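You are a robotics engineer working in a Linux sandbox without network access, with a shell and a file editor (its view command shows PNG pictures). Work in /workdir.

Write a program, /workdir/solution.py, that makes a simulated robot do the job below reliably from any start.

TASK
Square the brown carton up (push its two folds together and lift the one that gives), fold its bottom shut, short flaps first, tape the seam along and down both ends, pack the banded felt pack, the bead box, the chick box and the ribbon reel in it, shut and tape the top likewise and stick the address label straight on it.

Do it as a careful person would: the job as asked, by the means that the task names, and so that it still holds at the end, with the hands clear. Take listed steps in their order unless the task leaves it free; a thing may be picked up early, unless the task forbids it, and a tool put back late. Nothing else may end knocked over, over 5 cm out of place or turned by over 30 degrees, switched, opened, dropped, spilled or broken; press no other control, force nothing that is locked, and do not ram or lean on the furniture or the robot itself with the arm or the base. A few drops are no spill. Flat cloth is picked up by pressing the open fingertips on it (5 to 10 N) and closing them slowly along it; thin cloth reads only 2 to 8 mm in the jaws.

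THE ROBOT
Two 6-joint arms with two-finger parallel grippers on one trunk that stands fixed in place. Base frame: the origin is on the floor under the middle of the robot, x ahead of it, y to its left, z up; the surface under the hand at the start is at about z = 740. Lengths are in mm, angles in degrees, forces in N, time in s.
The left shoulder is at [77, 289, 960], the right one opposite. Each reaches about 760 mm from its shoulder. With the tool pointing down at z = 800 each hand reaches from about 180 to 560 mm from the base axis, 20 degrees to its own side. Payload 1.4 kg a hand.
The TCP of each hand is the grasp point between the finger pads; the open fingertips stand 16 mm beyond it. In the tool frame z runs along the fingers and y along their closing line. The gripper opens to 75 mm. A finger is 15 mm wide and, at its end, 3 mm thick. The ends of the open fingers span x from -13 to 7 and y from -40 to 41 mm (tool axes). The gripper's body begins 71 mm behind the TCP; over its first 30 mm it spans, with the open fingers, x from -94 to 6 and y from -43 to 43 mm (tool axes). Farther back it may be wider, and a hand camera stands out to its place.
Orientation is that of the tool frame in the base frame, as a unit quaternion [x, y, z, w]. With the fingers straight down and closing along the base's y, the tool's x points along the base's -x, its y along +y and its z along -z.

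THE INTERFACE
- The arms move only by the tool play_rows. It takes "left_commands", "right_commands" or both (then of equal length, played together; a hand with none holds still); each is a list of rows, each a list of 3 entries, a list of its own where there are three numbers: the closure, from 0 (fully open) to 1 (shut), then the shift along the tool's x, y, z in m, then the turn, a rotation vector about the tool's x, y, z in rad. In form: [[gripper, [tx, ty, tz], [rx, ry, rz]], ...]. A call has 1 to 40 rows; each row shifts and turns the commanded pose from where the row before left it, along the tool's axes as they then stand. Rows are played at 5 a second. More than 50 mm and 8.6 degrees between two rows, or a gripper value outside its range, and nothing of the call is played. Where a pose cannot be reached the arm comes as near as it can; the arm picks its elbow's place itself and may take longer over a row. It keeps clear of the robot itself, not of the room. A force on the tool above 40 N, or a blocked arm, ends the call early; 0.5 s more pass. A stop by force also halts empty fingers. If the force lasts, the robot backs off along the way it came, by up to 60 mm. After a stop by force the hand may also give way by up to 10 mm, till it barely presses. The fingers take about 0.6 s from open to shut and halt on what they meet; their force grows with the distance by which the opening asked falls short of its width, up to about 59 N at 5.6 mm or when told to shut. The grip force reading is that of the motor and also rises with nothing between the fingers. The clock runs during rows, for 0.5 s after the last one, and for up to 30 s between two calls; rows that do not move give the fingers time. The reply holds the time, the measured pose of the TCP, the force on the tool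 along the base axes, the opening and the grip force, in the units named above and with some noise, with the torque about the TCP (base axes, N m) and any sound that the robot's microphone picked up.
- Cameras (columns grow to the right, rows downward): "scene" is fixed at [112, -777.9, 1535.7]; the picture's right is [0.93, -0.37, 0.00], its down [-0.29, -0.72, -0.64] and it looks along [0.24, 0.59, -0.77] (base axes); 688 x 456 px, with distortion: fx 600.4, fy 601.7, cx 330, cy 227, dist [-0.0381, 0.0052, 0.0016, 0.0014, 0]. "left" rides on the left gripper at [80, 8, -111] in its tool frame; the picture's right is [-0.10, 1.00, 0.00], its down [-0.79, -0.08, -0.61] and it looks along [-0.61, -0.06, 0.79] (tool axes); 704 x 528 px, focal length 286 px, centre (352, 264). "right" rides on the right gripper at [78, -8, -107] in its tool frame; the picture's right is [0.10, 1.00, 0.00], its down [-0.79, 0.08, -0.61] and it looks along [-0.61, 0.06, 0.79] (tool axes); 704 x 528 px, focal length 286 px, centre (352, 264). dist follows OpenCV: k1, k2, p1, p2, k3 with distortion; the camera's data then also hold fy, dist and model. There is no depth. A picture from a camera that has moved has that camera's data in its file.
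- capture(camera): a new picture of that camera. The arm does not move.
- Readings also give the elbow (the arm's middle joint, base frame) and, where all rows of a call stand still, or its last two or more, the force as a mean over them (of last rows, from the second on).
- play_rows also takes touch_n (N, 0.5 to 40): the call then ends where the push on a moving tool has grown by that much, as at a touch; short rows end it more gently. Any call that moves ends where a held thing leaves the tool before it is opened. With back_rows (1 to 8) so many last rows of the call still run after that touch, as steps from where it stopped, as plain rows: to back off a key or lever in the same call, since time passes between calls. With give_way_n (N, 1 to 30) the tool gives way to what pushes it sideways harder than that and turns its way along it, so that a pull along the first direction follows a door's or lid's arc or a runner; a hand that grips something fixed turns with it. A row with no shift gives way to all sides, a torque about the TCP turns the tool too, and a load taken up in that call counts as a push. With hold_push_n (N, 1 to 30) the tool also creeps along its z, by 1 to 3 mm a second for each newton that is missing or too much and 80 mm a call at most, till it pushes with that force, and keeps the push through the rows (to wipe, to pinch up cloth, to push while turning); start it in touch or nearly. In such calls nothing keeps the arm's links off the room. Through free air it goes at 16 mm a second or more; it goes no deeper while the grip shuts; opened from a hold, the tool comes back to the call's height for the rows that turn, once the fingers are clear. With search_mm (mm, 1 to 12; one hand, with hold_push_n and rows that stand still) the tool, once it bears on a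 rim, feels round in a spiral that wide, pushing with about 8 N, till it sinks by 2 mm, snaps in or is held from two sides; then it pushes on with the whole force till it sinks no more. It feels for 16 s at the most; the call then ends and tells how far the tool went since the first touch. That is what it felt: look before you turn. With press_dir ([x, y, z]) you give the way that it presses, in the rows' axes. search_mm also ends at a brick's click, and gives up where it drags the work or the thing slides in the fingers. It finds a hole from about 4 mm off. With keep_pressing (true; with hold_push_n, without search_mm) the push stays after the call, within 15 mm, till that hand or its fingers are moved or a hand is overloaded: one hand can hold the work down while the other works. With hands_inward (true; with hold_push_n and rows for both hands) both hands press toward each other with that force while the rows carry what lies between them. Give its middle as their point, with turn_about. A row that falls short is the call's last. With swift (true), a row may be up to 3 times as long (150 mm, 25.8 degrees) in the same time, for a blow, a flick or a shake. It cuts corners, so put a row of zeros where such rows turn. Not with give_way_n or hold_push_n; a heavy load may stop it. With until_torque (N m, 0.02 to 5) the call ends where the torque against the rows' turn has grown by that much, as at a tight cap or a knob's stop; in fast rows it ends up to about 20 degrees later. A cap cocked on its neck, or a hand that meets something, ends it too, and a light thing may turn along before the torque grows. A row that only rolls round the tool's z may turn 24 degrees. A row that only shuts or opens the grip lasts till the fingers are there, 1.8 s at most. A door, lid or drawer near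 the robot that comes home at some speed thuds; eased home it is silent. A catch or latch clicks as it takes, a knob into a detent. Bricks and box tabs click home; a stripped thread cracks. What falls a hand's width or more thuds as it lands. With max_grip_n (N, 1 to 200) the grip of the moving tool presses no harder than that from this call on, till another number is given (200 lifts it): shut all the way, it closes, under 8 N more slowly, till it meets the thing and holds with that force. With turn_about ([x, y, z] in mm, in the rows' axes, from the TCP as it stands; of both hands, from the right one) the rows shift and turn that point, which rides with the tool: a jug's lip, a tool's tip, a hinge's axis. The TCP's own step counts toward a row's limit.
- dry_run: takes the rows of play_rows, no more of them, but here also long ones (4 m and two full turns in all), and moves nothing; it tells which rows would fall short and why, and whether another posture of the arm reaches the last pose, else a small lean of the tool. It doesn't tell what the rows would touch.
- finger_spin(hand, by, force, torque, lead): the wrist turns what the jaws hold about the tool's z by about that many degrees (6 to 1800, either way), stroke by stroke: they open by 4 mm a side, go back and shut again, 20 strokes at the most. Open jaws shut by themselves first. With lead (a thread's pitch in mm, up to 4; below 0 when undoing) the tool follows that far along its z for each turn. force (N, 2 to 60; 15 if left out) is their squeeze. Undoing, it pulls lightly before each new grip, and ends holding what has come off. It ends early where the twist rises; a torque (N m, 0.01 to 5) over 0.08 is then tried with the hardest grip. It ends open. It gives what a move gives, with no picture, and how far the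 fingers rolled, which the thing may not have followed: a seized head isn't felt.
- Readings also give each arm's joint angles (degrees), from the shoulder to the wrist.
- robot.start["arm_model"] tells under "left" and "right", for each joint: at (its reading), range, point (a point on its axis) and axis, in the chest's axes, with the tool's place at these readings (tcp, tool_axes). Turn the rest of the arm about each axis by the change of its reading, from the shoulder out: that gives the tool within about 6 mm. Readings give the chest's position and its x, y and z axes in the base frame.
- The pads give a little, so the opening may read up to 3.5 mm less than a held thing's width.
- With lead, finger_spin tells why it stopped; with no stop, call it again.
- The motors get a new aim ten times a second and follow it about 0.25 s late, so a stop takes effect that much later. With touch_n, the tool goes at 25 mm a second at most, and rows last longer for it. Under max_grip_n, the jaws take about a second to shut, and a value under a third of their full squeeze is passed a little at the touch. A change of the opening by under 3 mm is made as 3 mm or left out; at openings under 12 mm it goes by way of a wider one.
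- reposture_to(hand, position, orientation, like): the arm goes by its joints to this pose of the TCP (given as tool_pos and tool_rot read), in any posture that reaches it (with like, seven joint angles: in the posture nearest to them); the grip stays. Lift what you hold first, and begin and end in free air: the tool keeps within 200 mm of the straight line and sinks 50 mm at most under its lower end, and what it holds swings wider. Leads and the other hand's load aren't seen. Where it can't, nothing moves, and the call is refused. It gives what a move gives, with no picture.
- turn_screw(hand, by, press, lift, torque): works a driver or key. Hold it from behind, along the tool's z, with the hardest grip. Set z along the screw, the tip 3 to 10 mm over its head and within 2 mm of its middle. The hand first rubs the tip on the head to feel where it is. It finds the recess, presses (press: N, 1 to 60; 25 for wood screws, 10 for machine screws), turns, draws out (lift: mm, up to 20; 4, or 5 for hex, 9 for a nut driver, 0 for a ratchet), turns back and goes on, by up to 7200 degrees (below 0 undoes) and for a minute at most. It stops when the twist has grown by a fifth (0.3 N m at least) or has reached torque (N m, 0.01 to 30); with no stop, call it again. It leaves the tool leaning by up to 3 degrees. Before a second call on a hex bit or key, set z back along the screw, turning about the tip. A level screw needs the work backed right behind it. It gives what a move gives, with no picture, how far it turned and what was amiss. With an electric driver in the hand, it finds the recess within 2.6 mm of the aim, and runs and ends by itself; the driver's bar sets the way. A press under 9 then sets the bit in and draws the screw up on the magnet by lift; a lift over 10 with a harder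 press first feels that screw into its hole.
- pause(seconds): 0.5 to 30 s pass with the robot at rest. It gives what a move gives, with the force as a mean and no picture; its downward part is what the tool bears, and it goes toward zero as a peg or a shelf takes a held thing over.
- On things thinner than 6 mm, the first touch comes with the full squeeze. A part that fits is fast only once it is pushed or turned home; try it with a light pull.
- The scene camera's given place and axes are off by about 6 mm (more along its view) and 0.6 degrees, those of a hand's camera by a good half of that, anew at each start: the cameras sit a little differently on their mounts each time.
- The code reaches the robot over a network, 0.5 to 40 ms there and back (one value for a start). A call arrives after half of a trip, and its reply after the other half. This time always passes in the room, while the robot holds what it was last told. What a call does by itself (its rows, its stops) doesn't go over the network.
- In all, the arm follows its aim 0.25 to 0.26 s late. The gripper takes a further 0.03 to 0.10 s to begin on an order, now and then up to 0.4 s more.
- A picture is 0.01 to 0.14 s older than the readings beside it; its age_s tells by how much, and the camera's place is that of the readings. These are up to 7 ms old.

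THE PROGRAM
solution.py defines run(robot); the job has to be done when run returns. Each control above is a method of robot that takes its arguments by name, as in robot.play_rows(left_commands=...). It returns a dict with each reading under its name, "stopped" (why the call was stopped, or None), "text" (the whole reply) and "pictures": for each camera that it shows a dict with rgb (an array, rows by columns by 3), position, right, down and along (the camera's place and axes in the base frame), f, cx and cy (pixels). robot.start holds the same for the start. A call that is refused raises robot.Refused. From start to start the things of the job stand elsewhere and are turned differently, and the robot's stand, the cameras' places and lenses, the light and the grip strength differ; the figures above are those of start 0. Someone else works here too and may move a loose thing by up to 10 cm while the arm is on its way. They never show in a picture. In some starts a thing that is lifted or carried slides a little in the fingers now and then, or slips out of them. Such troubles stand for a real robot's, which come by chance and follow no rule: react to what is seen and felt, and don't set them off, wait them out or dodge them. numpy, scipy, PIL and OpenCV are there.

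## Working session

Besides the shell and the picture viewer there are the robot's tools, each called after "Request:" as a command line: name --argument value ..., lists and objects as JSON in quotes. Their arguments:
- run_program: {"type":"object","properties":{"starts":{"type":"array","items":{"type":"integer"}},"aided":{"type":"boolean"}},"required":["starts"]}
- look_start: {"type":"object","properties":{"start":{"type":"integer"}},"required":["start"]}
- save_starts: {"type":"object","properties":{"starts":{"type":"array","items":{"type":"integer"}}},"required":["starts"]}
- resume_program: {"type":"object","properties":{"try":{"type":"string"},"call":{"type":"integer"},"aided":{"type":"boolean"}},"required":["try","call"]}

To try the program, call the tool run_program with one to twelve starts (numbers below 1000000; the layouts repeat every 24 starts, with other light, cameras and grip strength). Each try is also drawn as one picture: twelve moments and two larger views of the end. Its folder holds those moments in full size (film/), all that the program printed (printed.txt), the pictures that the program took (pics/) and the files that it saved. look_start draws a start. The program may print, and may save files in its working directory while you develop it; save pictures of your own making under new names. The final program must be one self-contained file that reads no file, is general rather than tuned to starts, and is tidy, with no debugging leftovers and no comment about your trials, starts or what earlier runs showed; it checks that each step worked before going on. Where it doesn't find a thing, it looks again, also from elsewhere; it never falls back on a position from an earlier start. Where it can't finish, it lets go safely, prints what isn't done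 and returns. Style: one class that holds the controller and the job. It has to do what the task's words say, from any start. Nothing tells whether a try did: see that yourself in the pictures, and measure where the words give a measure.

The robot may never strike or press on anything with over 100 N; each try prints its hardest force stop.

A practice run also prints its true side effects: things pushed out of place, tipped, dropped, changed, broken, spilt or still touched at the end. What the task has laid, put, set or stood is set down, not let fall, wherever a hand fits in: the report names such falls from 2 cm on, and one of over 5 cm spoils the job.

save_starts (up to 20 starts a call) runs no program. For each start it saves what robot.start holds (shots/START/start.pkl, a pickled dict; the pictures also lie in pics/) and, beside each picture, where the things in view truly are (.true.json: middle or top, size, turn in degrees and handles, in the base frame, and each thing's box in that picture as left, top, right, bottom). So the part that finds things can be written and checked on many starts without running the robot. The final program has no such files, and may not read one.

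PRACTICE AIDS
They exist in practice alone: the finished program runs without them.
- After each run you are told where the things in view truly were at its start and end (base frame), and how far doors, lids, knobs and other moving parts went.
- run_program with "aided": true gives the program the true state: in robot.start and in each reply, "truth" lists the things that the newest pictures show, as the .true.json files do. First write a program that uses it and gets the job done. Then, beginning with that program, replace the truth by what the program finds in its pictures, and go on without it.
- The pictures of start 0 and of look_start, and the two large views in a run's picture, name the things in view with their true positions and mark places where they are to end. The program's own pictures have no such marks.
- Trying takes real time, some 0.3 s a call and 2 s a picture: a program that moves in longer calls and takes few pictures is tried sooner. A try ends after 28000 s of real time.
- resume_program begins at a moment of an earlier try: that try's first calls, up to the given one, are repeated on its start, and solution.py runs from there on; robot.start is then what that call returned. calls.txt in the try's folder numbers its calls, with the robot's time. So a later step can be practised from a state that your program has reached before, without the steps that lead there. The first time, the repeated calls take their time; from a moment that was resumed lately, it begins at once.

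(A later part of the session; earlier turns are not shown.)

```bash
cd /workdir && cat ed.py && python3 - <<'E'
from ed import *
cut(60,'    def fold_long(self):','        self.call("pause", seconds=15)','''    def fold_long(self):
        """Both hands push the long flaps down, in step lest the carton slide, and hold them till they have taken a set.

        A flap bends like a spring from where it rests and then yields to a steady torque.
        """
        steps = ((-22, 57), (-6, 57), (5, 57), (13, 57), (21, 57), (30, 56), (40, 55), (50, 55), (62, 54), (75, 53), (88, 50))

        def knots(hand):
            name, rest = {"left": ("far", self.bends[3]), "right": ("near", self.bends[4])}[hand]
            rest = min(rest, 50) * (rest > 12)
            down = [(max(deg, rest + min(deg, 21)), radius, np.clip(deg / 19, 0, 1) * FLAP_TORQUE / radius) for deg, radius in steps]
            return [fold_knot(self.box, name, deg, radius, force, self.surroundings("carton")
                              + open_carton(self.box, dict(zip(FLAPS, (90, 90, max(deg, 0), max(deg, 0))))))
                    for deg, radius, force in down + [(62, 57, 0), (35, 61, 0), (10, 70, 0)]]

        ways = self.approach_flaps("fold the long flaps", knots, 0)
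        self.track(ways, range(8, 11), self.track(ways, range(1, 8), within=4.5))
''')
sub(60,'''        self.follow(ways, range(11, len(steps)), mm=15)
        self.see_flaps((90, 90, 47, 47))''','''        self.follow(ways, range(11, 14), mm=15)
        self.see_flaps((90, 90, 47, 47))''')
cut(30,'    def track(self','        return trim','''    def track(self, ways, knots, trim=None, gain=0.8, most=14.0, within=np.inf, **manner):
        """Follow planned ways knot by knot, making up for forces that differ from the planned ones.

        A knot is tried up to three times, till the fingertips have come within some distance of it.
        """
        trim = trim or {hand: np.zeros(6) for hand in ways}
        for number in knots:
            for _ in range(3):
                self.follow(ways, [number], trim=trim, **manner)
                for hand, way in ways.items():
                    if np.linalg.norm(self.push(hand, TIP)) < most:
                        trim[hand] = trim[hand] + gain * (way["q"][number] - self.angles(hand))
                if all(np.linalg.norm(self.pose(hand, point=TIP)[0] - self.pose(hand, way["q"][number], TIP)[0]) < within
                       for hand, way in ways.items()):
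                    break
''')
sub(10,'CARD, FLAP = 3.5, 76.0','CARD, FLAP, FLAP_TORQUE = 3.5, 76.0, 380.0')
E
tail -25 src/60_fold.py; tail -18 src/30_control.py
```

```text
def sub(f,*pairs):
    f='/workdir/src/'+[n for n in sorted(__import__('os').listdir('/workdir/src')) if n.startswith(str(f))][0] if isinstance(f,int) else f
    s=open(f).read()
    for a,b in zip(pairs[::2],pairs[1::2]):
        assert a in s,(f,a); s=s.replace(a,b)
    open(f,'w').write(s)
def cut(f,a,b,new):
    f='/workdir/src/'+[n for n in sorted(__import__('os').listdir('/workdir/src')) if n.startswith(str(f))][0] if isinstance(f,int) else f
    s=open(f).read(); i=s.index(a); j=s.index(b,i+1) if b else len(s); open(f,'w').write(s[:i]+new+s[j:])
        self.follow(ways, [2, 1, 0], mm=15)
        if short > 15:
            raise Trouble("a short flap didn't go down")
        self.see_flaps((90, 90, 0, 0))

    def fold_long(self):
        """Both hands push the long flaps down, in step lest the carton slide, and hold them till they have taken a set.

        A flap bends like a spring from where it rests and then yields to a steady torque.
        """
        steps = ((-22, 57), (-6, 57), (5, 57), (13, 57), (21, 57), (30, 56), (40, 55), (50, 55), (62, 54), (75, 53), (88, 50))

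        def knots(hand):
            name, rest = {"left": ("far", self.bends[3]), "right": ("near", self.bends[4])}[hand]
            rest = min(rest, 50) * (rest > 12)
            down = [(max(deg, rest + min(deg, 21)), radius, np.clip(deg / 19, 0, 1) * FLAP_TORQUE / radius) for deg, radius in steps]
            return [fold_knot(self.box, name, deg, radius, force, self.surroundings("carton")
                              + open_carton(self.box, dict(zip(FLAPS, (90, 90, max(deg, 0), max(deg, 0))))))
                    for deg, radius, force in down + [(62, 57, 0), (35, 61, 0), (10, 70, 0)]]

        ways = self.approach_flaps("fold the long flaps", knots, 0)
        self.track(ways, range(8, 11), self.track(ways, range(1, 8), within=4.5))
        self.call("pause", seconds=15)
        self.follow(ways, range(11, 14), mm=15)
        self.see_flaps((90, 90, 47, 47))
            raise Trouble("an arm was stopped at its work")

    def track(self, ways, knots, trim=None, gain=0.8, most=14.0, within=np.inf, **manner):
        """Follow planned ways knot by knot, making up for forces that differ from the planned ones.

        A knot is tried up to three times, till the fingertips have come within some distance of it.
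        """
        trim = trim or {hand: np.zeros(6) for hand in ways}
        for number in knots:
            for _ in range(3):
                self.follow(ways, [number], trim=trim, **manner)
                for hand, way in ways.items():
                    if np.linalg.norm(self.push(hand, TIP)) < most:
                        trim[hand] = trim[hand] + gain * (way["q"][number] - self.angles(hand))
                if all(np.linalg.norm(self.pose(hand, point=TIP)[0] - self.pose(hand, way["q"][number], TIP)[0]) < within
                       for hand, way in ways.items()):
                    break
        return trim
```

Request:
resume_program --try "107_start16" --call 144 --aided true

```text
start 16: the program ran to its end; ended at 350 s after 37 calls; force stops 0; side effects: none; picture: runs/109_start16/film.png
truly, at the start (base frame, mm): brown carton middle [491.0, -267.0, 742.0], turned -20.0 degrees; banded felt pack middle [532.0, 167.0, 753.0], turned -68.0 degrees; brown carton inside top [477.0, -307.0, 818.0], turned -20.0 degrees; bead box middle [384.0, -63.0, 754.0], turned 158.0 degrees; chick box middle [454.0, 33.0, 757.0], turned -11.0 degrees; ribbon reel middle [377.0, 174.0, 752.0], turned 122.0 degrees; address label middle [656.0, 50.0, 815.0], turned -117.0 degrees; brown carton left wall middle [458.0, -256.0, 748.0], turned to 2.0 degrees (shut 90.0, open 0.0); brown carton left bottom flap middle [430.0, -333.0, 748.0], turned to 0.0 degrees (shut 90.0, open 0.0); brown carton left top flap middle [485.0, -178.0, 748.0], turned to 0.0 degrees (shut 90.0, open 0.0); brown carton front bottom flap middle [462.0, -349.0, 742.0], turned to 0.0 degrees (shut 90.0, open 0.0); brown carton front top flap middle [520.0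, -186.0, 742.0], turned to 0.0 degrees (shut 90.0, open 0.0); brown carton back wall middle [632.0, -318.0, 751.0], turned to 178.0 degrees (shut 90.0, open 0.0); brown carton back bottom flap middle [603.0, -399.0, 751.0], turned to 0.0 degrees (shut 90.0, open 0.0); brown carton back top flap middle [661.0, -236.0, 751.0], turned to 0.0 degrees (shut 90.0, open 0.0); brown carton right top flap middle [693.0, -252.0, 744.0], turned to -0.0 degrees (shut 90.0, open 0.0)
truly, at the end (base frame, mm): brown carton middle [365.0, -185.0, 864.0], turned -42.0 degrees; banded felt pack middle [532.0, 167.0, 753.0], turned -68.0 degrees; brown carton inside top [416.0, -128.0, 906.0], turned -42.0 degrees; bead box middle [357.0, 87.0, 754.0], turned -179.0 degrees; chick box middle [454.0, 33.0, 757.0], turned -10.0 degrees; ribbon reel middle [377.0, 174.0, 752.0], turned 122.0 degrees; address label middle [656.0, 50.0, 815.0], turned -117.0 degrees; brown carton back bottom flap middle [452.0, -94.0, 938.0], turned to 46.6 degrees (shut 90.0, open 0.0); brown carton front bottom flap middle [384.0, -164.0, 937.0], turned to 48.4 degrees (shut 90.0, open 0.0); brown carton left bottom flap middle [363.0, -81.0, 909.0], turned to 89.1 degrees (shut 90.0, open 0.0); brown carton back wall middle [471.0, -74.0, 864.0], turned to 91.7 degrees (shut 90.0, open 0.0); brown carton right bottom flap middle [473.0, -178.0, 908.0], turned to 89.7 degrees (shut 90.0, open 0.0); brown carton left wall middle [335.0, -54.0, 864.0], turned to 88.3 degrees (shut 90.0, open 0.0); brown carton right wall middle [501.0, -204.0, 864.0], turned to 88.3 degrees (shut 90.0, open 0.0); brown carton back top flap middle [471.0, -74.0, 778.0], turned to 0.7 degrees (shut 90.0, open 0.0); brown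 carton left top flap middle [335.0, -55.0, 782.0], turned to 0.3 degrees (shut 90.0, open 0.0)
truly, parts that move: brown carton left wall turns from 90 (shut) to 0 (open) degrees: 2 at the start, 2 to 91.8 on the way, 88.3 at the end; brown carton left bottom flap turns from 90 (shut) to 0 (open) degrees: 0 at the start, 0 to 89.3 on the way, 89.1 at the end; brown carton left top flap turns from 90 (shut) to 0 (open) degrees: 0 at the start, 0 to 0.3 on the way, 0.3 at the end; brown carton front bottom flap turns from 90 (shut) to 0 (open) degrees: 0 at the start, -1.4 to 82.8 on the way, 48.4 at the end; brown carton front top flap turns from 90 (shut) to 0 (open) degrees: 0 at the start, 0 to 1.2 on the way, 0.8 at the end; brown carton back wall turns from 90 (shut) to 0 (open) degrees: 178 at the start, 88.2 to 178 on the way, 91.7 at the end; brown carton back bottom flap turns from 90 (shut) to 0 (open) degrees: 0 at the start, -3.2 to 80.3 on the way, 46.6 at the end; brown carton back top flap turns from 90 (shut) to 0 (open) degrees: 0 at the start, 0 to 0.7 on the way, 0.7 at the end
```

```bash
cd /workdir && cat runs/109_start16/log.txt | cut -c1-200; sed -i 's/at=(107,144,16)/at=(107,174,16)/' solution.py
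```

```text
147 313.4    fit carton 2 x1 0.95 [429 -133 -2 -2 90 90 -4 -1 1 -0 1 -1] d [-1 2 -2]
k 1 [13 100 109] F[0.7 -0.4 -0.3] [15 -83 106] F[-0.1 -0.6 0.7] 149 315.0 BOX [416 -131 864] az137  bbf:-3 fbf:-1 ftf:1 lbf:89 rbf:90 rw:92
k 2 [12 87 105] F[-0.1 -1.5 -0.9] [14 -74 108] F[-0.1 0.9 0.3] 151 316.3 BOX [417 -131 864] az137  fbf:5 ftf:1 lbf:89 rbf:90 rw:91
k 3 [11 76 103] F[-0.4 -3.6 -1.6] [15 -67 107] F[0.1 3.4 -1.0] 153 317.5 BOX [418 -130 864] az137  bbf:9 fbf:10 ftf:1 lbf:89 rbf:90 rw:91
k 3 [12 76 103] F[-0.5 -3.6 -0.9] [15 -67 107] F[0.1 3.4 -0.7] 155 318.2 BOX [417 -130 864] az138  bbf:10 fbf:10 ftf:1 lbf:89 rbf:90 rw:91
k 3 [11 76 103] F[-0.3 -3.6 -0.2] [14 -67 108] F[0.2 3.4 -0.5] 157 319.0 BOX [417 -130 864] az138  bbf:10 fbf:10 ftf:1 lbf:89 rbf:90 rw:91
k 4 [11 72 102] F[0.1 -5.6 -1.7] [14 -63 107] F[-0.3 5.6 -2.9] 159 320.2 BOX [418 -130 864] az138  bbf:13 fbf:14 ftf:1 lbf:89 rbf:90 rw:91
k 4 [12 70 104] F[0.5 -6.1 -1.3] [14 -61 106] F[-0.6 5.9 -2.7] 161 320.9 BOX [418 -130 864] az138  bbf:14 fbf:16 ftf:1 lbf:89 rbf:90 rw:91
k 5 [17 68 101] F[-0.7 -6.2 -1.9] [14 -53 103] F[-0.7 6.2 -4.2] 163 321.9 BOX [417 -130 864] az137  bbf:17 fbf:24 ftf:1 lbf:89 rbf:90 rw:91
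k 5 [15 62 101] F[-1.3 -6.3 -1.4] [14 -51 102] F[-0.7 6.4 -3.9] 165 322.7 BOX [417 -130 864] az138  bbf:22 fbf:26 ftf:1 lbf:89 rbf:90 rw:91
k 6 [15 54 99] F[-0.6 -6.2 -2.4] [14 -42 97] F[-0.8 5.7 -4.6] 167 323.6 BOX [417 -130 864] az137  bbf:30 fbf:36 ftf:1 lbf:89 rbf:90 rw:91
k 7 [14 46 94] F[-1.1 -5.4 -3.4] [14 -35 90] F[-0.9 5.2 -5.6] 169 324.6 BOX [417 -130 864] az137  bbf:40 fbf:46 ftf:1 lbf:89 rbf:90 rw:91
k 8 [15 38 86] F[-1.2 -4.4 -4.4] [14 -26 78] F[-0.8 4.1 -5.7] 171 325.8 BOX [417 -130 864] az138  bbf:52 fbf:60 ftf:1 lbf:89 rbf:90 rw:91
k 9 [15 33 77] F[-0.4 -3.6 -5.7] [14 -21 65] F[-0.7 2.7 -5.5] 173 326.9 BOX [417 -130 864] az138  bbf:61 fbf:74 ftf:1 lbf:89 rbf:90 rw:91
k 10 [15 28 63] F[-0.9 -1.6 -6.3] [14 -21 57] F[-0.9 1.5 -6.4] 175 328.1 BOX [418 -130 864] az137  bbf:76 fbf:82 ftf:1 lbf:89 rbf:90 rw:91
k 13 [16 78 124] F[0.3 -0.3 -0.2] [16 -67 120] F[-0.2 -0.4 0.9] 178 346.0 BOX [418 -129 864] az138  bbf:47 btf:1 fbf:48 ftf:1 lbf:89 rbf:90 rw:88
181 350.1    fit carton 2 x1 0.94 [424 -130 -0 -3 90 90 48 49 1 1 2 -0] d [-7 5 -0]
181 350.1 BOX [418 -129 864] az138  bbf:47 btf:1 fbf:48 lbf:89 rbf:90 rw:88
```

Request:
resume_program --try "107_start16" --call 174 --aided true

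```text
start 16: the program ran to its end; ended at 372 s after 3 calls; force stops 0; side effects: none; picture: runs/110_start16/film.png
truly, at the start (base frame, mm): brown carton middle [491.0, -267.0, 742.0], turned -20.0 degrees; banded felt pack middle [532.0, 167.0, 753.0], turned -68.0 degrees; brown carton inside top [477.0, -307.0, 818.0], turned -20.0 degrees; bead box middle [384.0, -63.0, 754.0], turned 158.0 degrees; chick box middle [454.0, 33.0, 757.0], turned -11.0 degrees; ribbon reel middle [377.0, 174.0, 752.0], turned 122.0 degrees; address label middle [656.0, 50.0, 815.0], turned -117.0 degrees; brown carton left wall middle [458.0, -256.0, 748.0], turned to 2.0 degrees (shut 90.0, open 0.0); brown carton left bottom flap middle [430.0, -333.0, 748.0], turned to 0.0 degrees (shut 90.0, open 0.0); brown carton left top flap middle [485.0, -178.0, 748.0], turned to 0.0 degrees (shut 90.0, open 0.0); brown carton front bottom flap middle [462.0, -349.0, 742.0], turned to 0.0 degrees (shut 90.0, open 0.0); brown carton front top flap middle [520.0, -186.0, 742.0], turned to 0.0 degrees (shut 90.0, open 0.0); brown carton back wall middle [632.0, -318.0, 751.0], turned to 178.0 degrees (shut 90.0, open 0.0); brown carton back bottom flap middle [603.0, -399.0, 751.0], turned to 0.0 degrees (shut 90.0, open 0.0); brown carton back top flap middle [661.0, -236.0, 751.0], turned to 0.0 degrees (shut 90.0, open 0.0); brown carton right top flap middle [693.0, -252.0, 744.0], turned to -0.0 degrees (shut 90.0, open 0.0)
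truly, at the end (base frame, mm): brown carton middle [354.0, -204.0, 864.0], turned -36.0 degrees; banded felt pack middle [532.0, 167.0, 753.0], turned -68.0 degrees; brown carton inside top [399.0, -142.0, 906.0], turned -36.0 degrees; chick box middle [454.0, 33.0, 757.0], turned -10.0 degrees; ribbon reel middle [377.0, 174.0, 752.0], turned 122.0 degrees; address label middle [656.0, 50.0, 815.0], turned -117.0 degrees; brown carton front bottom flap middle [366.0, -188.0, 945.0], turned to 31.8 degrees (shut 90.0, open 0.0); brown carton back bottom flap middle [448.0, -84.0, 950.0], turned to 1.6 degrees (shut 90.0, open 0.0); brown carton left bottom flap middle [341.0, -101.0, 909.0], turned to 88.8 degrees (shut 90.0, open 0.0); brown carton right bottom flap middle [461.0, -186.0, 909.0], turned to 89.3 degrees (shut 90.0, open 0.0); brown carton back wall middle [449.0, -83.0, 864.0], turned to 91.9 degrees (shut 90.0, open 0.0); brown carton left wall middle [311.0, -77.0, 864.0], turned to 88.1 degrees (shut 90.0, open 0.0); brown carton right wall middle [491.0, -210.0, 864.0], turned to 88.1 degrees (shut 90.0, open 0.0); brown carton front top flap middle [354.0, -203.0, 778.0], turned to 1.3 degrees (shut 90.0, open 0.0); brown carton back top flap middle [448.0, -84.0, 778.0], turned to 1.5 degrees (shut 90.0, open 0.0); brown carton left top flap middle [312.0, -77.0, 782.0], turned to 0.3 degrees (shut 90.0, open 0.0)
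truly, parts that move: brown carton left wall turns from 90 (shut) to 0 (open) degrees: 2 at the start, 2 to 91.8 on the way, 88.1 at the end; brown carton left bottom flap turns from 90 (shut) to 0 (open) degrees: 0 at the start, 0 to 89.2 on the way, 88.8 at the end; brown carton left top flap turns from 90 (shut) to 0 (open) degrees: 0 at the start, 0 to 0.3 on the way, 0.3 at the end; brown carton front bottom flap turns from 90 (shut) to 0 (open) degrees: 0 at the start, -1.4 to 57 on the way, 31.8 at the end; brown carton front top flap turns from 90 (shut) to 0 (open) degrees: 0 at the start, 0 to 5.2 on the way, 1.3 at the end; brown carton back wall turns from 90 (shut) to 0 (open) degrees: 178 at the start, 88.2 to 178 on the way, 91.9 at the end; brown carton back bottom flap turns from 90 (shut) to 0 (open) degrees: 0 at the start, -3.2 to 16.4 on the way, 1.6 at the end; brown carton back top flap turns from 90 (shut) to 0 (open) degrees: 0 at the start, -1 to 2.7 on the way, 1.5 at the end
```

```bash
cd /workdir && cat runs/110_start16/log.txt | cut -c1-200; grep -n -A40 "== step 6" runs/107_start22/log.txt | cut -c1-200
```

```text
177 371.8    fit carton 2 x1 0.94 [416 -140 2 1 90 90 1 33 1 -0 2 -1] d [-9 -10 2]
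FAIL Trouble("the carton isn't where it was") [('approach_flaps', 1583), ('approach', 968)]
31:181 371.5 == step 6 fold the bottom's long flaps cpu 3
32-184 380.2    fit gun 1 x1 0.97 [595 -649 23] d [-2 0 0]
33-191 386.7 gun iou 0.988 area 45289 45117 shift [-0.3 -0.5] true [-3 -6 -2]
34-193 391.4    fit carton 1 x1 0.92 [428 -97 -0 -0 90 90 44 41 -0 -1 1 -1] d [-0 0 -0]
35-  !! 198 stopped in row 15 (right hand): the held thing left the tool; the commanded pose is now the measured one {}
36-Trouble while trying to tape the bottom: the gun has slipped out of the fingers.
37-228 454.8    fit gun 13 x1 -0.00 [595 -649 23] d [0 0 0]
38-228 454.8    fit gun 13 x1 0.87 [684 -334 106] d [-4 2 6]
39-231 462.0    fit carton 2 x1 0.85 [438 -101 -0 -0 90 90 90 90 -1 -2 1 -1] d [9 -4 -0]
40-231 462.0    fit carton 2 x11 0.85 [439 -101 -0 1 90 90 90 90 -0 -2 -4 -1] d [10 -4 -0]
41-231 462.0    fit carton 2 x1 0.95 [435 -100 -1 -3 90 90 55 55 -0 -1 1 -2] d [6 -3 -1]
42-231 462.0 BOX [443 -109 864] az140  bbf:52 fbf:52 ftf:1 lbf:89 rbf:87 rw:90
43-Trouble while trying to turn the tape gun to the hand: the hands find no way to the gun.
44-236 466.9    fit carton 2 x1 0.95 [435 -102 0 -4 90 90 55 55 -0 -1 3 -2] d [0 -2 0]
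45-236 466.9 BOX [443 -109 864] az140  bbf:52 btf:1 fbf:52 ftf:1 lbf:89 rbf:87 rw:90
46-Trouble while trying to turn the tape gun to the hand: the hands find no way to the gun.
47-241 470.0    fit carton 2 x1 0.95 [437 -103 -0 -1 90 90 54 55 -0 -2 1 -2] d [2 -2 -0]
48-241 470.0 BOX [442 -109 864] az140  bbf:52 btf:1 fbf:52 lbf:89 rbf:87 rw:90
49-Trouble while trying to turn the tape gun to the hand: the hands find no way to the gun.
50-246 472.7    fit carton 2 x1 0.95 [437 -104 0 -0 90 90 54 55 0 -3 1 -2] d [1 -0 0]
51-246 472.7 BOX [442 -109 864] az140  bbf:52 btf:1 fbf:52 lbf:89 rbf:87 rw:90
52-Trouble while trying to turn the tape gun to the hand: the hands find no way to the gun.
53-251 475.5    fit carton 2 x1 0.95 [437 -103 -0 -1 90 90 54 55 0 -2 1 -1] d [-1 1 -0]
54-251 475.5 BOX [442 -109 864] az140  bbf:52 btf:1 fbf:52 lbf:89 rbf:87 rw:90
55-Trouble while trying to turn the tape gun to the hand: the hands find no way to the gun.
56-256 478.2    fit carton 2 x1 0.95 [436 -102 0 -1 90 90 54 55 0 -1 1 -1] d [-0 1 0]
57-256 478.2 BOX [442 -109 864] az140  bbf:52 btf:1 fbf:52 lbf:89 rbf:87 rw:90
58-Trouble while trying to take the tape gun: 5 attempts to turn the tape gun to the hand have failed.
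59-261 480.7    fit carton 2 x1 0.95 [436 -101 -0 -1 90 90 54 55 -0 -1 1 -1] d [0 1 -0]
60-261 480.7 BOX [442 -109 864] az140  bbf:52 btf:1 fbf:52 lbf:89 rbf:87 rw:90
61-Trouble while trying to turn the tape gun to the hand: the hands find no way to the gun.
62-266 483.7    fit carton 2 x1 0.96 [437 -101 0 -1 90 90 55 55 -1 -1 1 -1] d [1 -0 0]
63-266 483.7 BOX [442 -109 864] az140  bbf:52 btf:1 fbf:52 lbf:89 rbf:87 rw:90
64-Trouble while trying to turn the tape gun to the hand: the hands find no way to the gun.
65-271 486.4    fit carton 2 x1 0.95 [437 -101 0 -1 90 90 55 55 -1 -0 1 -2] d [-1 0 0]
66-271 486.4 BOX [442 -109 864] az140  bbf:52 btf:1 fbf:52 lbf:89 rbf:87 rw:90
67-Trouble while trying to turn the tape gun to the hand: the hands find no way to the gun.
68-276 489.1    fit carton 2 x1 0.96 [437 -102 -0 -1 90 90 55 55 -0 -1 1 -1] d [0 -1 -0]
69-276 489.1 BOX [442 -109 864] az140  bbf:52 btf:1 fbf:52 lbf:89 rbf:87 rw:90
70-Trouble while trying to turn the tape gun to the hand: the hands find no way to the gun.
71-281 491.9    fit carton 2 x1 0.95 [437 -101 -0 -1 90 90 55 55 -0 -1 1 -1] d [0 0 -0]
```

```bash
cd /workdir && sed -i 's/    g.fold_long()/    g.locate("carton"); g.fold_long()/' solution.py; cat src/35_look.py | sed -n 100,264p
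```

```text
            arguments, count = self.fit(views, {"thing": {**model, "guess": guess}}, slack + 0.001)["thing"]
            fits.append((count, arguments, self.error))
        _, arguments, self.error = max(fits, key=lambda fit: fit[0])
        return self.match(views, model["colour"], model["shape"](arguments)), arguments

    def find(self, views, name):
        """Search the whole table for a thing; tells how well it matches, and its place."""
        turns = (0, 45, 90, 135) if name.endswith("box") else (0,)
        fits = []
        for place in self.search(views, name):
            fits.append(self.best_fit(views, rigid_model(name, place), [deg * Z for deg in turns]))
            if fits[-1][0] > FAIR_MATCH:
                break
        return max(fits, key=lambda fit: fit[0])

    def right_way_round(self, views, place):
        """The flat carton's outline is the same after half a turn, but the slots between its flaps lie off its middle."""
        other = vec(*place[:2] + 2 * HALF_WIDTH * heading(place[2])[:2], place[2] + 180)
        across, along = combinations((-100, -85, -70, 70, 85, 100), range(34, 47, 2))
        slots = np.column_stack([along, across, 10 + 0 * along]).reshape(6, -1, 3)

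        def darkness(place):
            origin, axes = on_table(place)
            values = np.vstack([view.sample(view.value, view.pixels(origin + slots @ axes.T, self.error[view.hand])) for view in views])
            return np.nanmedian(values.min(1) / values.max(1))

        return min((place, other), key=darkness)

    def note(self, name, place):
        self.places[name] = place
        self.blocks.update(bulk(name, place))

    def expect(self, box, upper, lower, skew=0.0):
        """Note the opened carton's pose, the angles of its flaps and its skew."""
        self.box, self.bends = box, np.r_[skew, upper, lower]
        self.forget("carton")
        self.blocks.update({f"carton {number}": block for number, block in enumerate(placed(panels(skew, upper, lower), *box))})

    def model(self, name):
        return carton_model(self.box, self.bends) if name == "carton" else rigid_model(name, self.places[name])

    def adopt(self, name, arguments):
        if name == "carton":
            centre, axes = self.box
            self.expect((vec(*arguments[:2], centre[2]), turn(Z, arguments[2]) @ axes), arguments[4:8], arguments[8:], arguments[3])
        else:
            self.note(name, arguments)
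        if "carton" in name:
            self.last_seen = self.box, self.bends

    def recall(self, box, bends):
        """Take the carton to be as it was at some time, flat or opened, and tell by which name it goes then."""
        if box:
            self.expect(box, bends[1:5], bends[5:], bends[0])
            return "carton"
        self.box = self.bends = None
        self.forget("carton")
        self.note("flat carton", self.places["flat carton"])
        return "flat carton"

    def corners(self, name):
        """Points that move with a thing."""
        model = self.model(name)
        return np.array([centre for centre, _, _ in model["shape"](model["guess"])[:4]])

    def overview(self, target, hands=SIDE, slant=1.0):
        """Views of a spot from afar, one from each hand that is free."""
        sight, tasks = ATTITUDES @ SIGHT, {}
        for hand in hands:
            if not self.held[hand]:
                wish = unit(slant * (0.5 * X - 0.8 * SIDE[hand] * Y) - 1.4 * Z)
                place = target - 340 * sight
                dislike = 40 * (1 - sight @ wish) + ((self.solve(hand, place, ATTITUDES, CAMERA) - PARKED) ** 2).sum(1) / 2500
                tasks[hand] = dict(knots=[dict(place=place, axes=ATTITUDES, dislike=dislike, blocks=self.surroundings())],
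                                   point=CAMERA, opening=STROKE)
        ways = self.plan_both("look", tasks) if len(tasks) == 2 else {
            hand: self.plan_one(hand, "look", **task) for hand, task in tasks.items()}
        self.arrive(ways)
        return [self.view(hand) for hand in ways]

    def glance(self, name, hands):
        """Look at a thing from where the hands are; tells whether it shows near its place."""
        views, model = [self.view(hand) for hand in hands], self.model(name)
        score, arguments = self.best_fit(views, {**model, "spread": np.minimum(model["spread"], 3)}, [0 * Z], SLACK)
        if score < GOOD_MATCH:
            score, arguments = self.best_fit(views, model, [0 * Z], SLACK)
        if name == "carton":
            self.error = dict(self.calibration)
            return score > FAIR_MATCH and np.abs(arguments - model["guess"])[:3] @ vec(1, 1, 2) < 20
        if score > FAIR_MATCH:
            self.note(name, arguments)
        return score > FAIR_MATCH

    def find_opened(self, views, model):
        """Search for the opened carton round its place, and where the most of its colour shows."""
        share = cv2.blur(self.from_above(views, [view.patches("carton") for view in views], HALF_HEIGHT), (41, 41))
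        shift = (MAP[np.unravel_index(share.argmax(), share.shape)] - self.box[0]) * (1 - Z)
        return self.best_fit(views, model, SHIFTS + [shift + deg * Z for deg in (0, -30, 30)])

    def spot(self, views, name):
        """Look for a thing in some views, near its place first; tells how well it matches, and its model's arguments."""
        model = self.model(name)
        score, arguments = self.best_fit(views, model, [0 * Z])
        if score < GOOD_MATCH + 0.1 * (name == "carton"):
            other = self.find_opened(views, model) if name == "carton" else self.find(views, name)
            score, arguments = other if other[0] > score + 0.03 else (score, arguments)
        return score, self.right_way_round(views, arguments) if name == "flat carton" and score > GOOD_MATCH else arguments

    def locate(self, name):
        """Look for a thing from afar, at last from all round, and tell the views that show it.

        The carton may be as it is expected to be, or still as it was last seen.
        """
        target, states = self.corners(name).mean(0), [(self.box, self.bends)]
        if "carton" in name and self.last_seen[1] is not self.bends:
            states.append(self.last_seen)
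        for look in (lambda: self.overview(target), lambda: self.overview(target, slant=0.3), self.tour):
            with suppress(Trouble):
                views, found = look(), []
                for state in states:
                    if not found or found[0][0] < SURE_MATCH:
                        found.append((*self.spot(views, self.recall(*state) if "carton" in name else name), state))
                score, arguments, state = max(found, key=lambda fit: fit[0])
                good = score > (FAIR_MATCH if name in GOODS else GOOD_MATCH - 0.1 * ("carton" not in name))
                if "carton" in name:
                    name = self.recall(*(state if good else states[0]))
                if good:
                    self.adopt(name, arguments)
                    return views
        raise Trouble(f"the {name} can't be found as it should be")

    def on_top(self, views):
        """Maps, one for each view, of how strong the colour of the carton's top is, in steps of 2 mm from its middle."""
        centre, axes = self.box
        grid = np.stack(np.meshgrid(np.arange(-104, 105, 2), np.arange(-74, 75, 2), HALF_HEIGHT + CARD / 2, indexing="ij"), -1)[:, :, 0]
        return np.array([view.sample(view.saturation, view.pixels(centre + grid @ axes.T, self.error[view.hand])) for view in views])

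    def tour(self, scatter=0.0):
        """Views of the whole table from both hands."""
        views = []
        for hand in ("right", "left"):
            self.park(OTHER[hand])
            for q in SURVEY[hand] + scatter * self.random.normal(size=np.shape(SURVEY[hand])):
                if margin(q) > 1 and self.clearance(hand, q, self.surroundings()) > 5:
                    with suppress(Trouble):
                        self.travel({hand: q}, {hand: self.opening[hand] if self.held[hand] else STROKE})
                        views.append(self.view(hand))
        return views

    def survey(self, views):
        """Find all things, and with them the errors of both arms."""
        hints = [fingertip_hint([view for view in views if view.hand == hand]) for hand in SIDE]
        name = "flat carton"
        place = self.fit(views, {name: rigid_model(name, next(self.search(views, name)))}, UNKNOWN, GATES, hints)[name][0]
        self.calibration = self.error
        models = {name: rigid_model(name, self.right_way_round(views, place))}
        models.update({name: rigid_model(name, self.find(views, name)[1]) for name in TURNS if name not in models})
        self.calibration = dict.fromkeys(SIDE, np.zeros(15))
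        for name, (place, _) in self.fit(views, models, UNKNOWN, GATES[2:], hints).items():
            self.note(name, place)
        self.calibration = self.error
        bare = self.from_above(views, [np.uint8((view.saturation < 0.12) & (view.value > 0.55)) for view in views], 0) > 0.6
        covered = block_gaps(MAP, [footprint(block) for name, place in self.places.items() for block in bulk(name, place).values()]) < 0
        self.corner = table_corner(cv2.morphologyEx(np.uint8(bare | covered), cv2.MORPH_CLOSE, np.ones((15, 15))))
        return {name: self.match(views, model["colour"], model["shape"](self.places[name])) for name, model in models.items()}
```

Request:
resume_program --try "107_start16" --call 174 --aided true

```text
start 16: the program ran to its end; ended at 411 s after 44 calls; force stops 0; side effects: none; picture: runs/111_start16/film.png
truly, at the start (base frame, mm): brown carton middle [491.0, -267.0, 742.0], turned -20.0 degrees; banded felt pack middle [532.0, 167.0, 753.0], turned -68.0 degrees; brown carton inside top [477.0, -307.0, 818.0], turned -20.0 degrees; bead box middle [384.0, -63.0, 754.0], turned 158.0 degrees; chick box middle [454.0, 33.0, 757.0], turned -11.0 degrees; ribbon reel middle [377.0, 174.0, 752.0], turned 122.0 degrees; address label middle [656.0, 50.0, 815.0], turned -117.0 degrees; brown carton left wall middle [458.0, -256.0, 748.0], turned to 2.0 degrees (shut 90.0, open 0.0); brown carton left bottom flap middle [430.0, -333.0, 748.0], turned to 0.0 degrees (shut 90.0, open 0.0); brown carton left top flap middle [485.0, -178.0, 748.0], turned to 0.0 degrees (shut 90.0, open 0.0); brown carton front bottom flap middle [462.0, -349.0, 742.0], turned to 0.0 degrees (shut 90.0, open 0.0); brown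 carton front top flap middle [520.0, -186.0, 742.0], turned to 0.0 degrees (shut 90.0, open 0.0); brown carton back wall middle [632.0, -318.0, 751.0], turned to 178.0 degrees (shut 90.0, open 0.0); brown carton back bottom flap middle [603.0, -399.0, 751.0], turned to 0.0 degrees (shut 90.0, open 0.0); brown carton back top flap middle [661.0, -236.0, 751.0], turned to 0.0 degrees (shut 90.0, open 0.0); brown carton right top flap middle [693.0, -252.0, 744.0], turned to -0.0 degrees (shut 90.0, open 0.0)
truly, at the end (base frame, mm): brown carton middle [319.0, -279.0, 864.0], turned -36.0 degrees; banded felt pack middle [532.0, 167.0, 753.0], turned -68.0 degrees; brown carton inside top [364.0, -216.0, 906.0], turned -36.0 degrees; bead box middle [357.0, 87.0, 754.0], turned -179.0 degrees; chick box middle [454.0, 33.0, 757.0], turned -10.0 degrees; ribbon reel middle [377.0, 174.0, 752.0], turned 122.0 degrees; address label middle [656.0, 50.0, 815.0], turned -117.0 degrees; brown carton front bottom flap middle [331.0, -262.0, 944.0], turned to 32.1 degrees (shut 90.0, open 0.0); brown carton back bottom flap middle [413.0, -159.0, 950.0], turned to 3.0 degrees (shut 90.0, open 0.0); brown carton right bottom flap middle [427.0, -260.0, 909.0], turned to 89.2 degrees (shut 90.0, open 0.0); brown carton left bottom flap middle [306.0, -176.0, 909.0], turned to 88.9 degrees (shut 90.0, open 0.0); brown carton back wall middle [414.0, -157.0, 864.0], turned to 92.4 degrees (shut 90.0, open 0.0); brown carton right wall middle [458.0, -283.0, 864.0], turned to 87.6 degrees (shut 90.0, open 0.0); brown carton left wall middle [276.0, -153.0, 864.0], turned to 87.6 degrees (shut 90.0, open 0.0); brown carton front top flap middle [320.0, -278.0, 778.0], turned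 to 1.5 degrees (shut 90.0, open 0.0); brown carton back top flap middle [414.0, -158.0, 778.0], turned to 0.8 degrees (shut 90.0, open 0.0)
truly, parts that move: brown carton left wall turns from 90 (shut) to 0 (open) degrees: 2 at the start, 2 to 88.1 on the way, 87.6 at the end; brown carton left bottom flap turns from 90 (shut) to 0 (open) degrees: 0 at the start, 0 to 89 on the way, 88.9 at the end; brown carton left top flap turns from 90 (shut) to 0 (open) degrees: 0 at the start, 0 to 0.3 on the way, 0.3 at the end; brown carton front bottom flap turns from 90 (shut) to 0 (open) degrees: 0 at the start, 0 to 62.9 on the way, 32.1 at the end; brown carton front top flap turns from 90 (shut) to 0 (open) degrees: 0 at the start, 0 to 3.1 on the way, 1.5 at the end; brown carton back wall turns from 90 (shut) to 0 (open) degrees: 178 at the start, 91.9 to 178 on the way, 92.4 at the end; brown carton back bottom flap turns from 90 (shut) to 0 (open) degrees: 0 at the start, 0 to 11.5 on the way, 3 at the end; brown carton back top flap turns from 90 (shut) to 0 (open) degrees: 0 at the start, 0 to 1.5 on the way, 0.8 at the end
```

```bash
cd /workdir && cat runs/111_start16/log.txt | cut -c1-200; python3 vw.py 107 22 228 231
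```

```text
177 366.6    fit carton 2 x1 0.96 [412 -147 2 3 90 90 0 34 -0 -0 1 -1] d [-13 -17 2]
177 366.6 BOX [401 -143 864] az144  bbf:2 btf:2 fbf:32 lbf:89 rbf:89 rw:88
180 372.9    fit carton 2 x1 0.97 [411 -146 -0 2 90 90 1 34 -0 -0 1 -0] d [-1 1 -0]
k 1 [12 97 103] F[-0.5 0.3 0.6] [10 -52 101] F[0.3 0.1 0.4] 182 374.6 BOX [401 -144 864] az144  bbf:2 btf:2 fbf:32 ftf:1 lbf:89 rbf:89 rw:88
k 2 [10 82 107] F[-0.0 -1.3 0.2] [11 -41 96] F[0.3 0.4 -0.2] 184 376.4 BOX [401 -144 864] az144  bbf:5 btf:1 fbf:37 ftf:1 lbf:89 rbf:89 rw:88
k 3 [7 78 102] F[-0.1 -3.3 -0.4] [10 -33 87] F[0.4 1.9 -0.7] 186 378.2 BOX [398 -148 864] az145  bbf:9 btf:1 fbf:50 ftf:1 lbf:89 rbf:89 rw:87
k 3 [10 78 105] F[-0.2 -3.0 0.1] [10 -32 89] F[0.3 2.0 0.6] 188 379.1 BOX [399 -148 864] az145  bbf:9 btf:1 fbf:49 ftf:1 lbf:89 rbf:89 rw:87
k 3 [11 78 107] F[-0.2 -2.6 0.3] [10 -31 90] F[0.3 2.1 1.2] 190 379.9 BOX [398 -148 864] az145  bbf:9 btf:1 fbf:49 ftf:1 lbf:89 rbf:89 rw:87
k 4 [10 75 104] F[-0.0 -4.2 -1.2] [11 -25 86] F[0.1 3.0 -1.4] 192 381.9 BOX [398 -149 864] az145  bbf:11 btf:1 fbf:56 ftf:2 lbf:89 rbf:89 rw:87
k 5 [11 75 98] F[0.5 -4.7 -1.7] [10 -21 85] F[0.1 2.9 -1.2] 194 382.9 BOX [396 -151 865] az146  bbf:11 btf:1 fbf:59 ftf:2 lbf:89 rbf:89 rw:87
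k 5 [13 75 94] F[-0.6 -4.7 -0.3] [10 -17 84] F[0.1 2.9 -1.1] 196 383.7 BOX [394 -154 866] az146  bbf:12 btf:1 fbf:61 ftf:3 lbf:89 rbf:89 rw:87
k 5 [13 76 98] F[-0.9 -4.3 0.5] [11 -12 86] F[0.2 2.9 -0.8] 198 384.5 BOX [389 -159 864] az146  bbf:11 btf:1 fbf:62 ftf:3 lbf:89 rbf:89 rw:87
k 6 [14 75 97] F[0.2 -4.6 -1.0] [10 -11 85] F[0.2 3.0 -0.8] 200 385.3 BOX [389 -160 865] az146  bbf:11 btf:1 fbf:63 ftf:3 lbf:89 rbf:89 rw:87
k 6 [9 87 96] F[-0.2 -3.6 -0.2] [12 18 86] F[0.1 2.1 -0.4] 202 386.0 BOX [375 -179 864] az144  bbf:3 btf:1 fbf:35 ftf:2 lbf:89 rbf:89 rw:87
k 6 [2 89 98] F[-0.3 -0.2 0.5] [13 40 85] F[-0.1 -0.1 0.9] 204 386.8 BOX [366 -194 864] az143  bbf:3 btf:1 fbf:33 lbf:89 rbf:89 rw:87
k 7 [7 102 90] F[0.0 0.4 -0.1] [7 34 85] F[0.5 -0.9 1.5] 206 388.0 BOX [366 -194 864] az143  bbf:3 btf:1 fbf:33 ftf:2 lbf:89 rbf:89 rw:87
k 8 [6 107 73] F[-0.4 0.2 0.3] [8 27 75] F[0.4 -0.4 1.0] 208 389.4 BOX [365 -194 864] az143  bbf:3 btf:1 fbf:33 ftf:2 lbf:89 rbf:89 rw:87
k 9 [7 102 68] F[0.7 -0.1 -0.9] [9 31 68] F[-0.7 1.1 -1.0] 210 390.4 BOX [365 -194 864] az143  bbf:3 btf:1 fbf:33 ftf:2 lbf:89 rbf:89 rw:87
k 10 [7 103 49] F[0.1 0.1 -0.4] [9 38 60] F[-1.0 0.7 -2.8] 212 391.5 BOX [365 -194 864] az143  bbf:3 btf:1 fbf:39 ftf:2 lbf:89 rbf:89 rw:87
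k 13 [10 137 115] F[-1.3 0.5 1.5] [10 -7 116] F[0.8 -1.0 2.0] 215 409.0 BOX [365 -194 864] az143  bbf:3 btf:1 fbf:33 ftf:2 lbf:89 rbf:89 rw:87
218 411.0    fit carton 2 x1 0.41 [399 -190 6 9 90 90 23 59 -0 -4 1 -1] d [-13 -42 6]
218 411.0    fit carton 2 x11 0.96 [377 -221 0 2 90 90 4 34 -0 -4 0 0] d [-34 -73 0]
218 411.0 BOX [367 -218 864] az144  bbf:3 btf:1 fbf:32 ftf:2 lbf:89 rbf:89 rw:88
```

```bash
cd /workdir && python3 - <<'E'
from ed import *
cut(60,'    def fold_long(self):','        ways = self.approach_flaps("fold the long','''    def fold_long(self):
        """Both hands push the long flaps down, in step lest the carton slide, and hold them till they have taken a set.

        A flap that has been folded is too weak to push against: then the other is folded alone, with a hand at the wall.
        """
        steps = ((-22, 57), (-6, 57), (5, 57), (13, 57), (21, 57), (30, 56), (40, 55), (50, 55), (62, 54), (75, 53), (88, 50))
        rests = dict(zip(SIDE, self.bends[3:5] * (self.bends[3:5] > 12)))
        down = [(deg, radius, np.clip((deg - min(rests.values())) / 19, 0, 1) * FLAP_TORQUE / radius) for deg, radius in steps]

        def knots(hand):
            name, others = {"left": "far", "right": "near"}[hand], self.surroundings("carton")
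            if rests[hand] > rests[OTHER[hand]]:
                blocks = others + open_carton(self.box, {name: 0})
                pushes = [(20, 0), (3, 0), *[(0, force * cos(deg)) for deg, _, force in down[2:]], (5, 0), (15, 0), (25, 0)]
                return [press_knot(*on_flap(self.box, name, 0, -14, off=CARD / 2 + gap), force, blocks) for gap, force in pushes]
            return [fold_knot(self.box, name, deg, radius, force,
                              others + open_carton(self.box, dict(zip(FLAPS, (90, 90, max(deg, 0), max(deg, 0))))))
                    for deg, radius, force in down + [(62, 57, 0), (35, 61, 0), (10, 70, 0)]]

''')
sub(90,'lambda: min(self.bends[3:5]) > 30','lambda: min(self.bends[3:5]) > 36')
E
grep -h -B2 -E "== step (6|17) " runs/10[57]_start*/log.txt | grep -E "fit carton" | awk '{print $14,$15}' | tr '\n' ';'
sed -i 's/    g.locate("carton"); g.fold_long()/    g.locate("carton"); loud(g); go(g,6,7)/' solution.py
```

```text
45 47;47 49;-11 23;47 46;46 45;47 47;50 47;47 47;50 46;48 49;46 47;41 47;44 11;45 51;44 52;45 50;44 49;48 43;45 51;44 50;49 49;47 51;46 53;43 52;43 52;46 52;49 43;42 51;46 50;46 49;
```

Request:
resume_program --try "107_start16" --call 174 --aided true

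```text
start 16: the program ran to its end; ended at 528 s after 140 calls; force stops 0; side effects: none; picture: runs/112_start16/film.png
truly, at the start (base frame, mm): brown carton middle [491.0, -267.0, 742.0], turned -20.0 degrees; banded felt pack middle [532.0, 167.0, 753.0], turned -68.0 degrees; brown carton inside top [477.0, -307.0, 818.0], turned -20.0 degrees; bead box middle [384.0, -63.0, 754.0], turned 158.0 degrees; chick box middle [454.0, 33.0, 757.0], turned -11.0 degrees; ribbon reel middle [377.0, 174.0, 752.0], turned 122.0 degrees; address label middle [656.0, 50.0, 815.0], turned -117.0 degrees; brown carton left wall middle [458.0, -256.0, 748.0], turned to 2.0 degrees (shut 90.0, open 0.0); brown carton left bottom flap middle [430.0, -333.0, 748.0], turned to 0.0 degrees (shut 90.0, open 0.0); brown carton left top flap middle [485.0, -178.0, 748.0], turned to 0.0 degrees (shut 90.0, open 0.0); brown carton front bottom flap middle [462.0, -349.0, 742.0], turned to 0.0 degrees (shut 90.0, open 0.0); brown carton front top flap middle [520.0, -186.0, 742.0], turned to 0.0 degrees (shut 90.0, open 0.0); brown carton back wall middle [632.0, -318.0, 751.0], turned to 178.0 degrees (shut 90.0, open 0.0); brown carton back bottom flap middle [603.0, -399.0, 751.0], turned to 0.0 degrees (shut 90.0, open 0.0); brown carton back top flap middle [661.0, -236.0, 751.0], turned to 0.0 degrees (shut 90.0, open 0.0); brown carton right top flap middle [693.0, -252.0, 744.0], turned to -0.0 degrees (shut 90.0, open 0.0)
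truly, at the end (base frame, mm): brown carton middle [365.0, -185.0, 864.0], turned -37.0 degrees; banded felt pack middle [532.0, 167.0, 753.0], turned -68.0 degrees; brown carton inside top [411.0, -124.0, 906.0], turned -37.0 degrees; bead box middle [357.0, 87.0, 754.0], turned -179.0 degrees; chick box middle [454.0, 33.0, 757.0], turned -10.0 degrees; ribbon reel middle [377.0, 174.0, 752.0], turned 122.0 degrees; address label middle [656.0, 50.0, 815.0], turned -117.0 degrees; brown carton back bottom flap middle [446.0, -89.0, 939.0], turned to 45.6 degrees (shut 90.0, open 0.0); brown carton front bottom flap middle [382.0, -163.0, 939.0], turned to 46.1 degrees (shut 90.0, open 0.0); brown carton left bottom flap middle [354.0, -83.0, 909.0], turned to 89.4 degrees (shut 90.0, open 0.0); brown carton back wall middle [463.0, -67.0, 864.0], turned to 92.6 degrees (shut 90.0, open 0.0); brown carton right bottom flap middle [474.0, -170.0, 909.0], turned to 89.4 degrees (shut 90.0, open 0.0); brown carton left wall middle [325.0, -58.0, 864.0], turned to 87.4 degrees (shut 90.0, open 0.0); brown carton right wall middle [503.0, -194.0, 864.0], turned to 87.4 degrees (shut 90.0, open 0.0); brown carton back top flap middle [463.0, -67.0, 778.0], turned to 0.9 degrees (shut 90.0, open 0.0); brown carton left top flap middle [325.0, -59.0, 782.0], turned to 0.3 degrees (shut 90.0, open 0.0)
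truly, parts that move: brown carton left wall turns from 90 (shut) to 0 (open) degrees: 2 at the start, 2 to 88.1 on the way, 87.4 at the end; brown carton left bottom flap turns from 90 (shut) to 0 (open) degrees: 0 at the start, 0 to 89.4 on the way, 89.4 at the end; brown carton left top flap turns from 90 (shut) to 0 (open) degrees: 0 at the start, 0 to 0.3 on the way, 0.3 at the end; brown carton front bottom flap turns from 90 (shut) to 0 (open) degrees: 0 at the start, 0 to 79.2 on the way, 46.1 at the end; brown carton front top flap turns from 90 (shut) to 0 (open) degrees: 0 at the start, 0 to 1.5 on the way, 0.8 at the end; brown carton back wall turns from 90 (shut) to 0 (open) degrees: 178 at the start, 91.9 to 178 on the way, 92.6 at the end; brown carton back bottom flap turns from 90 (shut) to 0 (open) degrees: 0 at the start, 0 to 78.5 on the way, 45.6 at the end; brown carton back top flap turns from 90 (shut) to 0 (open) degrees: 0 at the start, 0 to 11.4 on the way, 0.9 at the end
```

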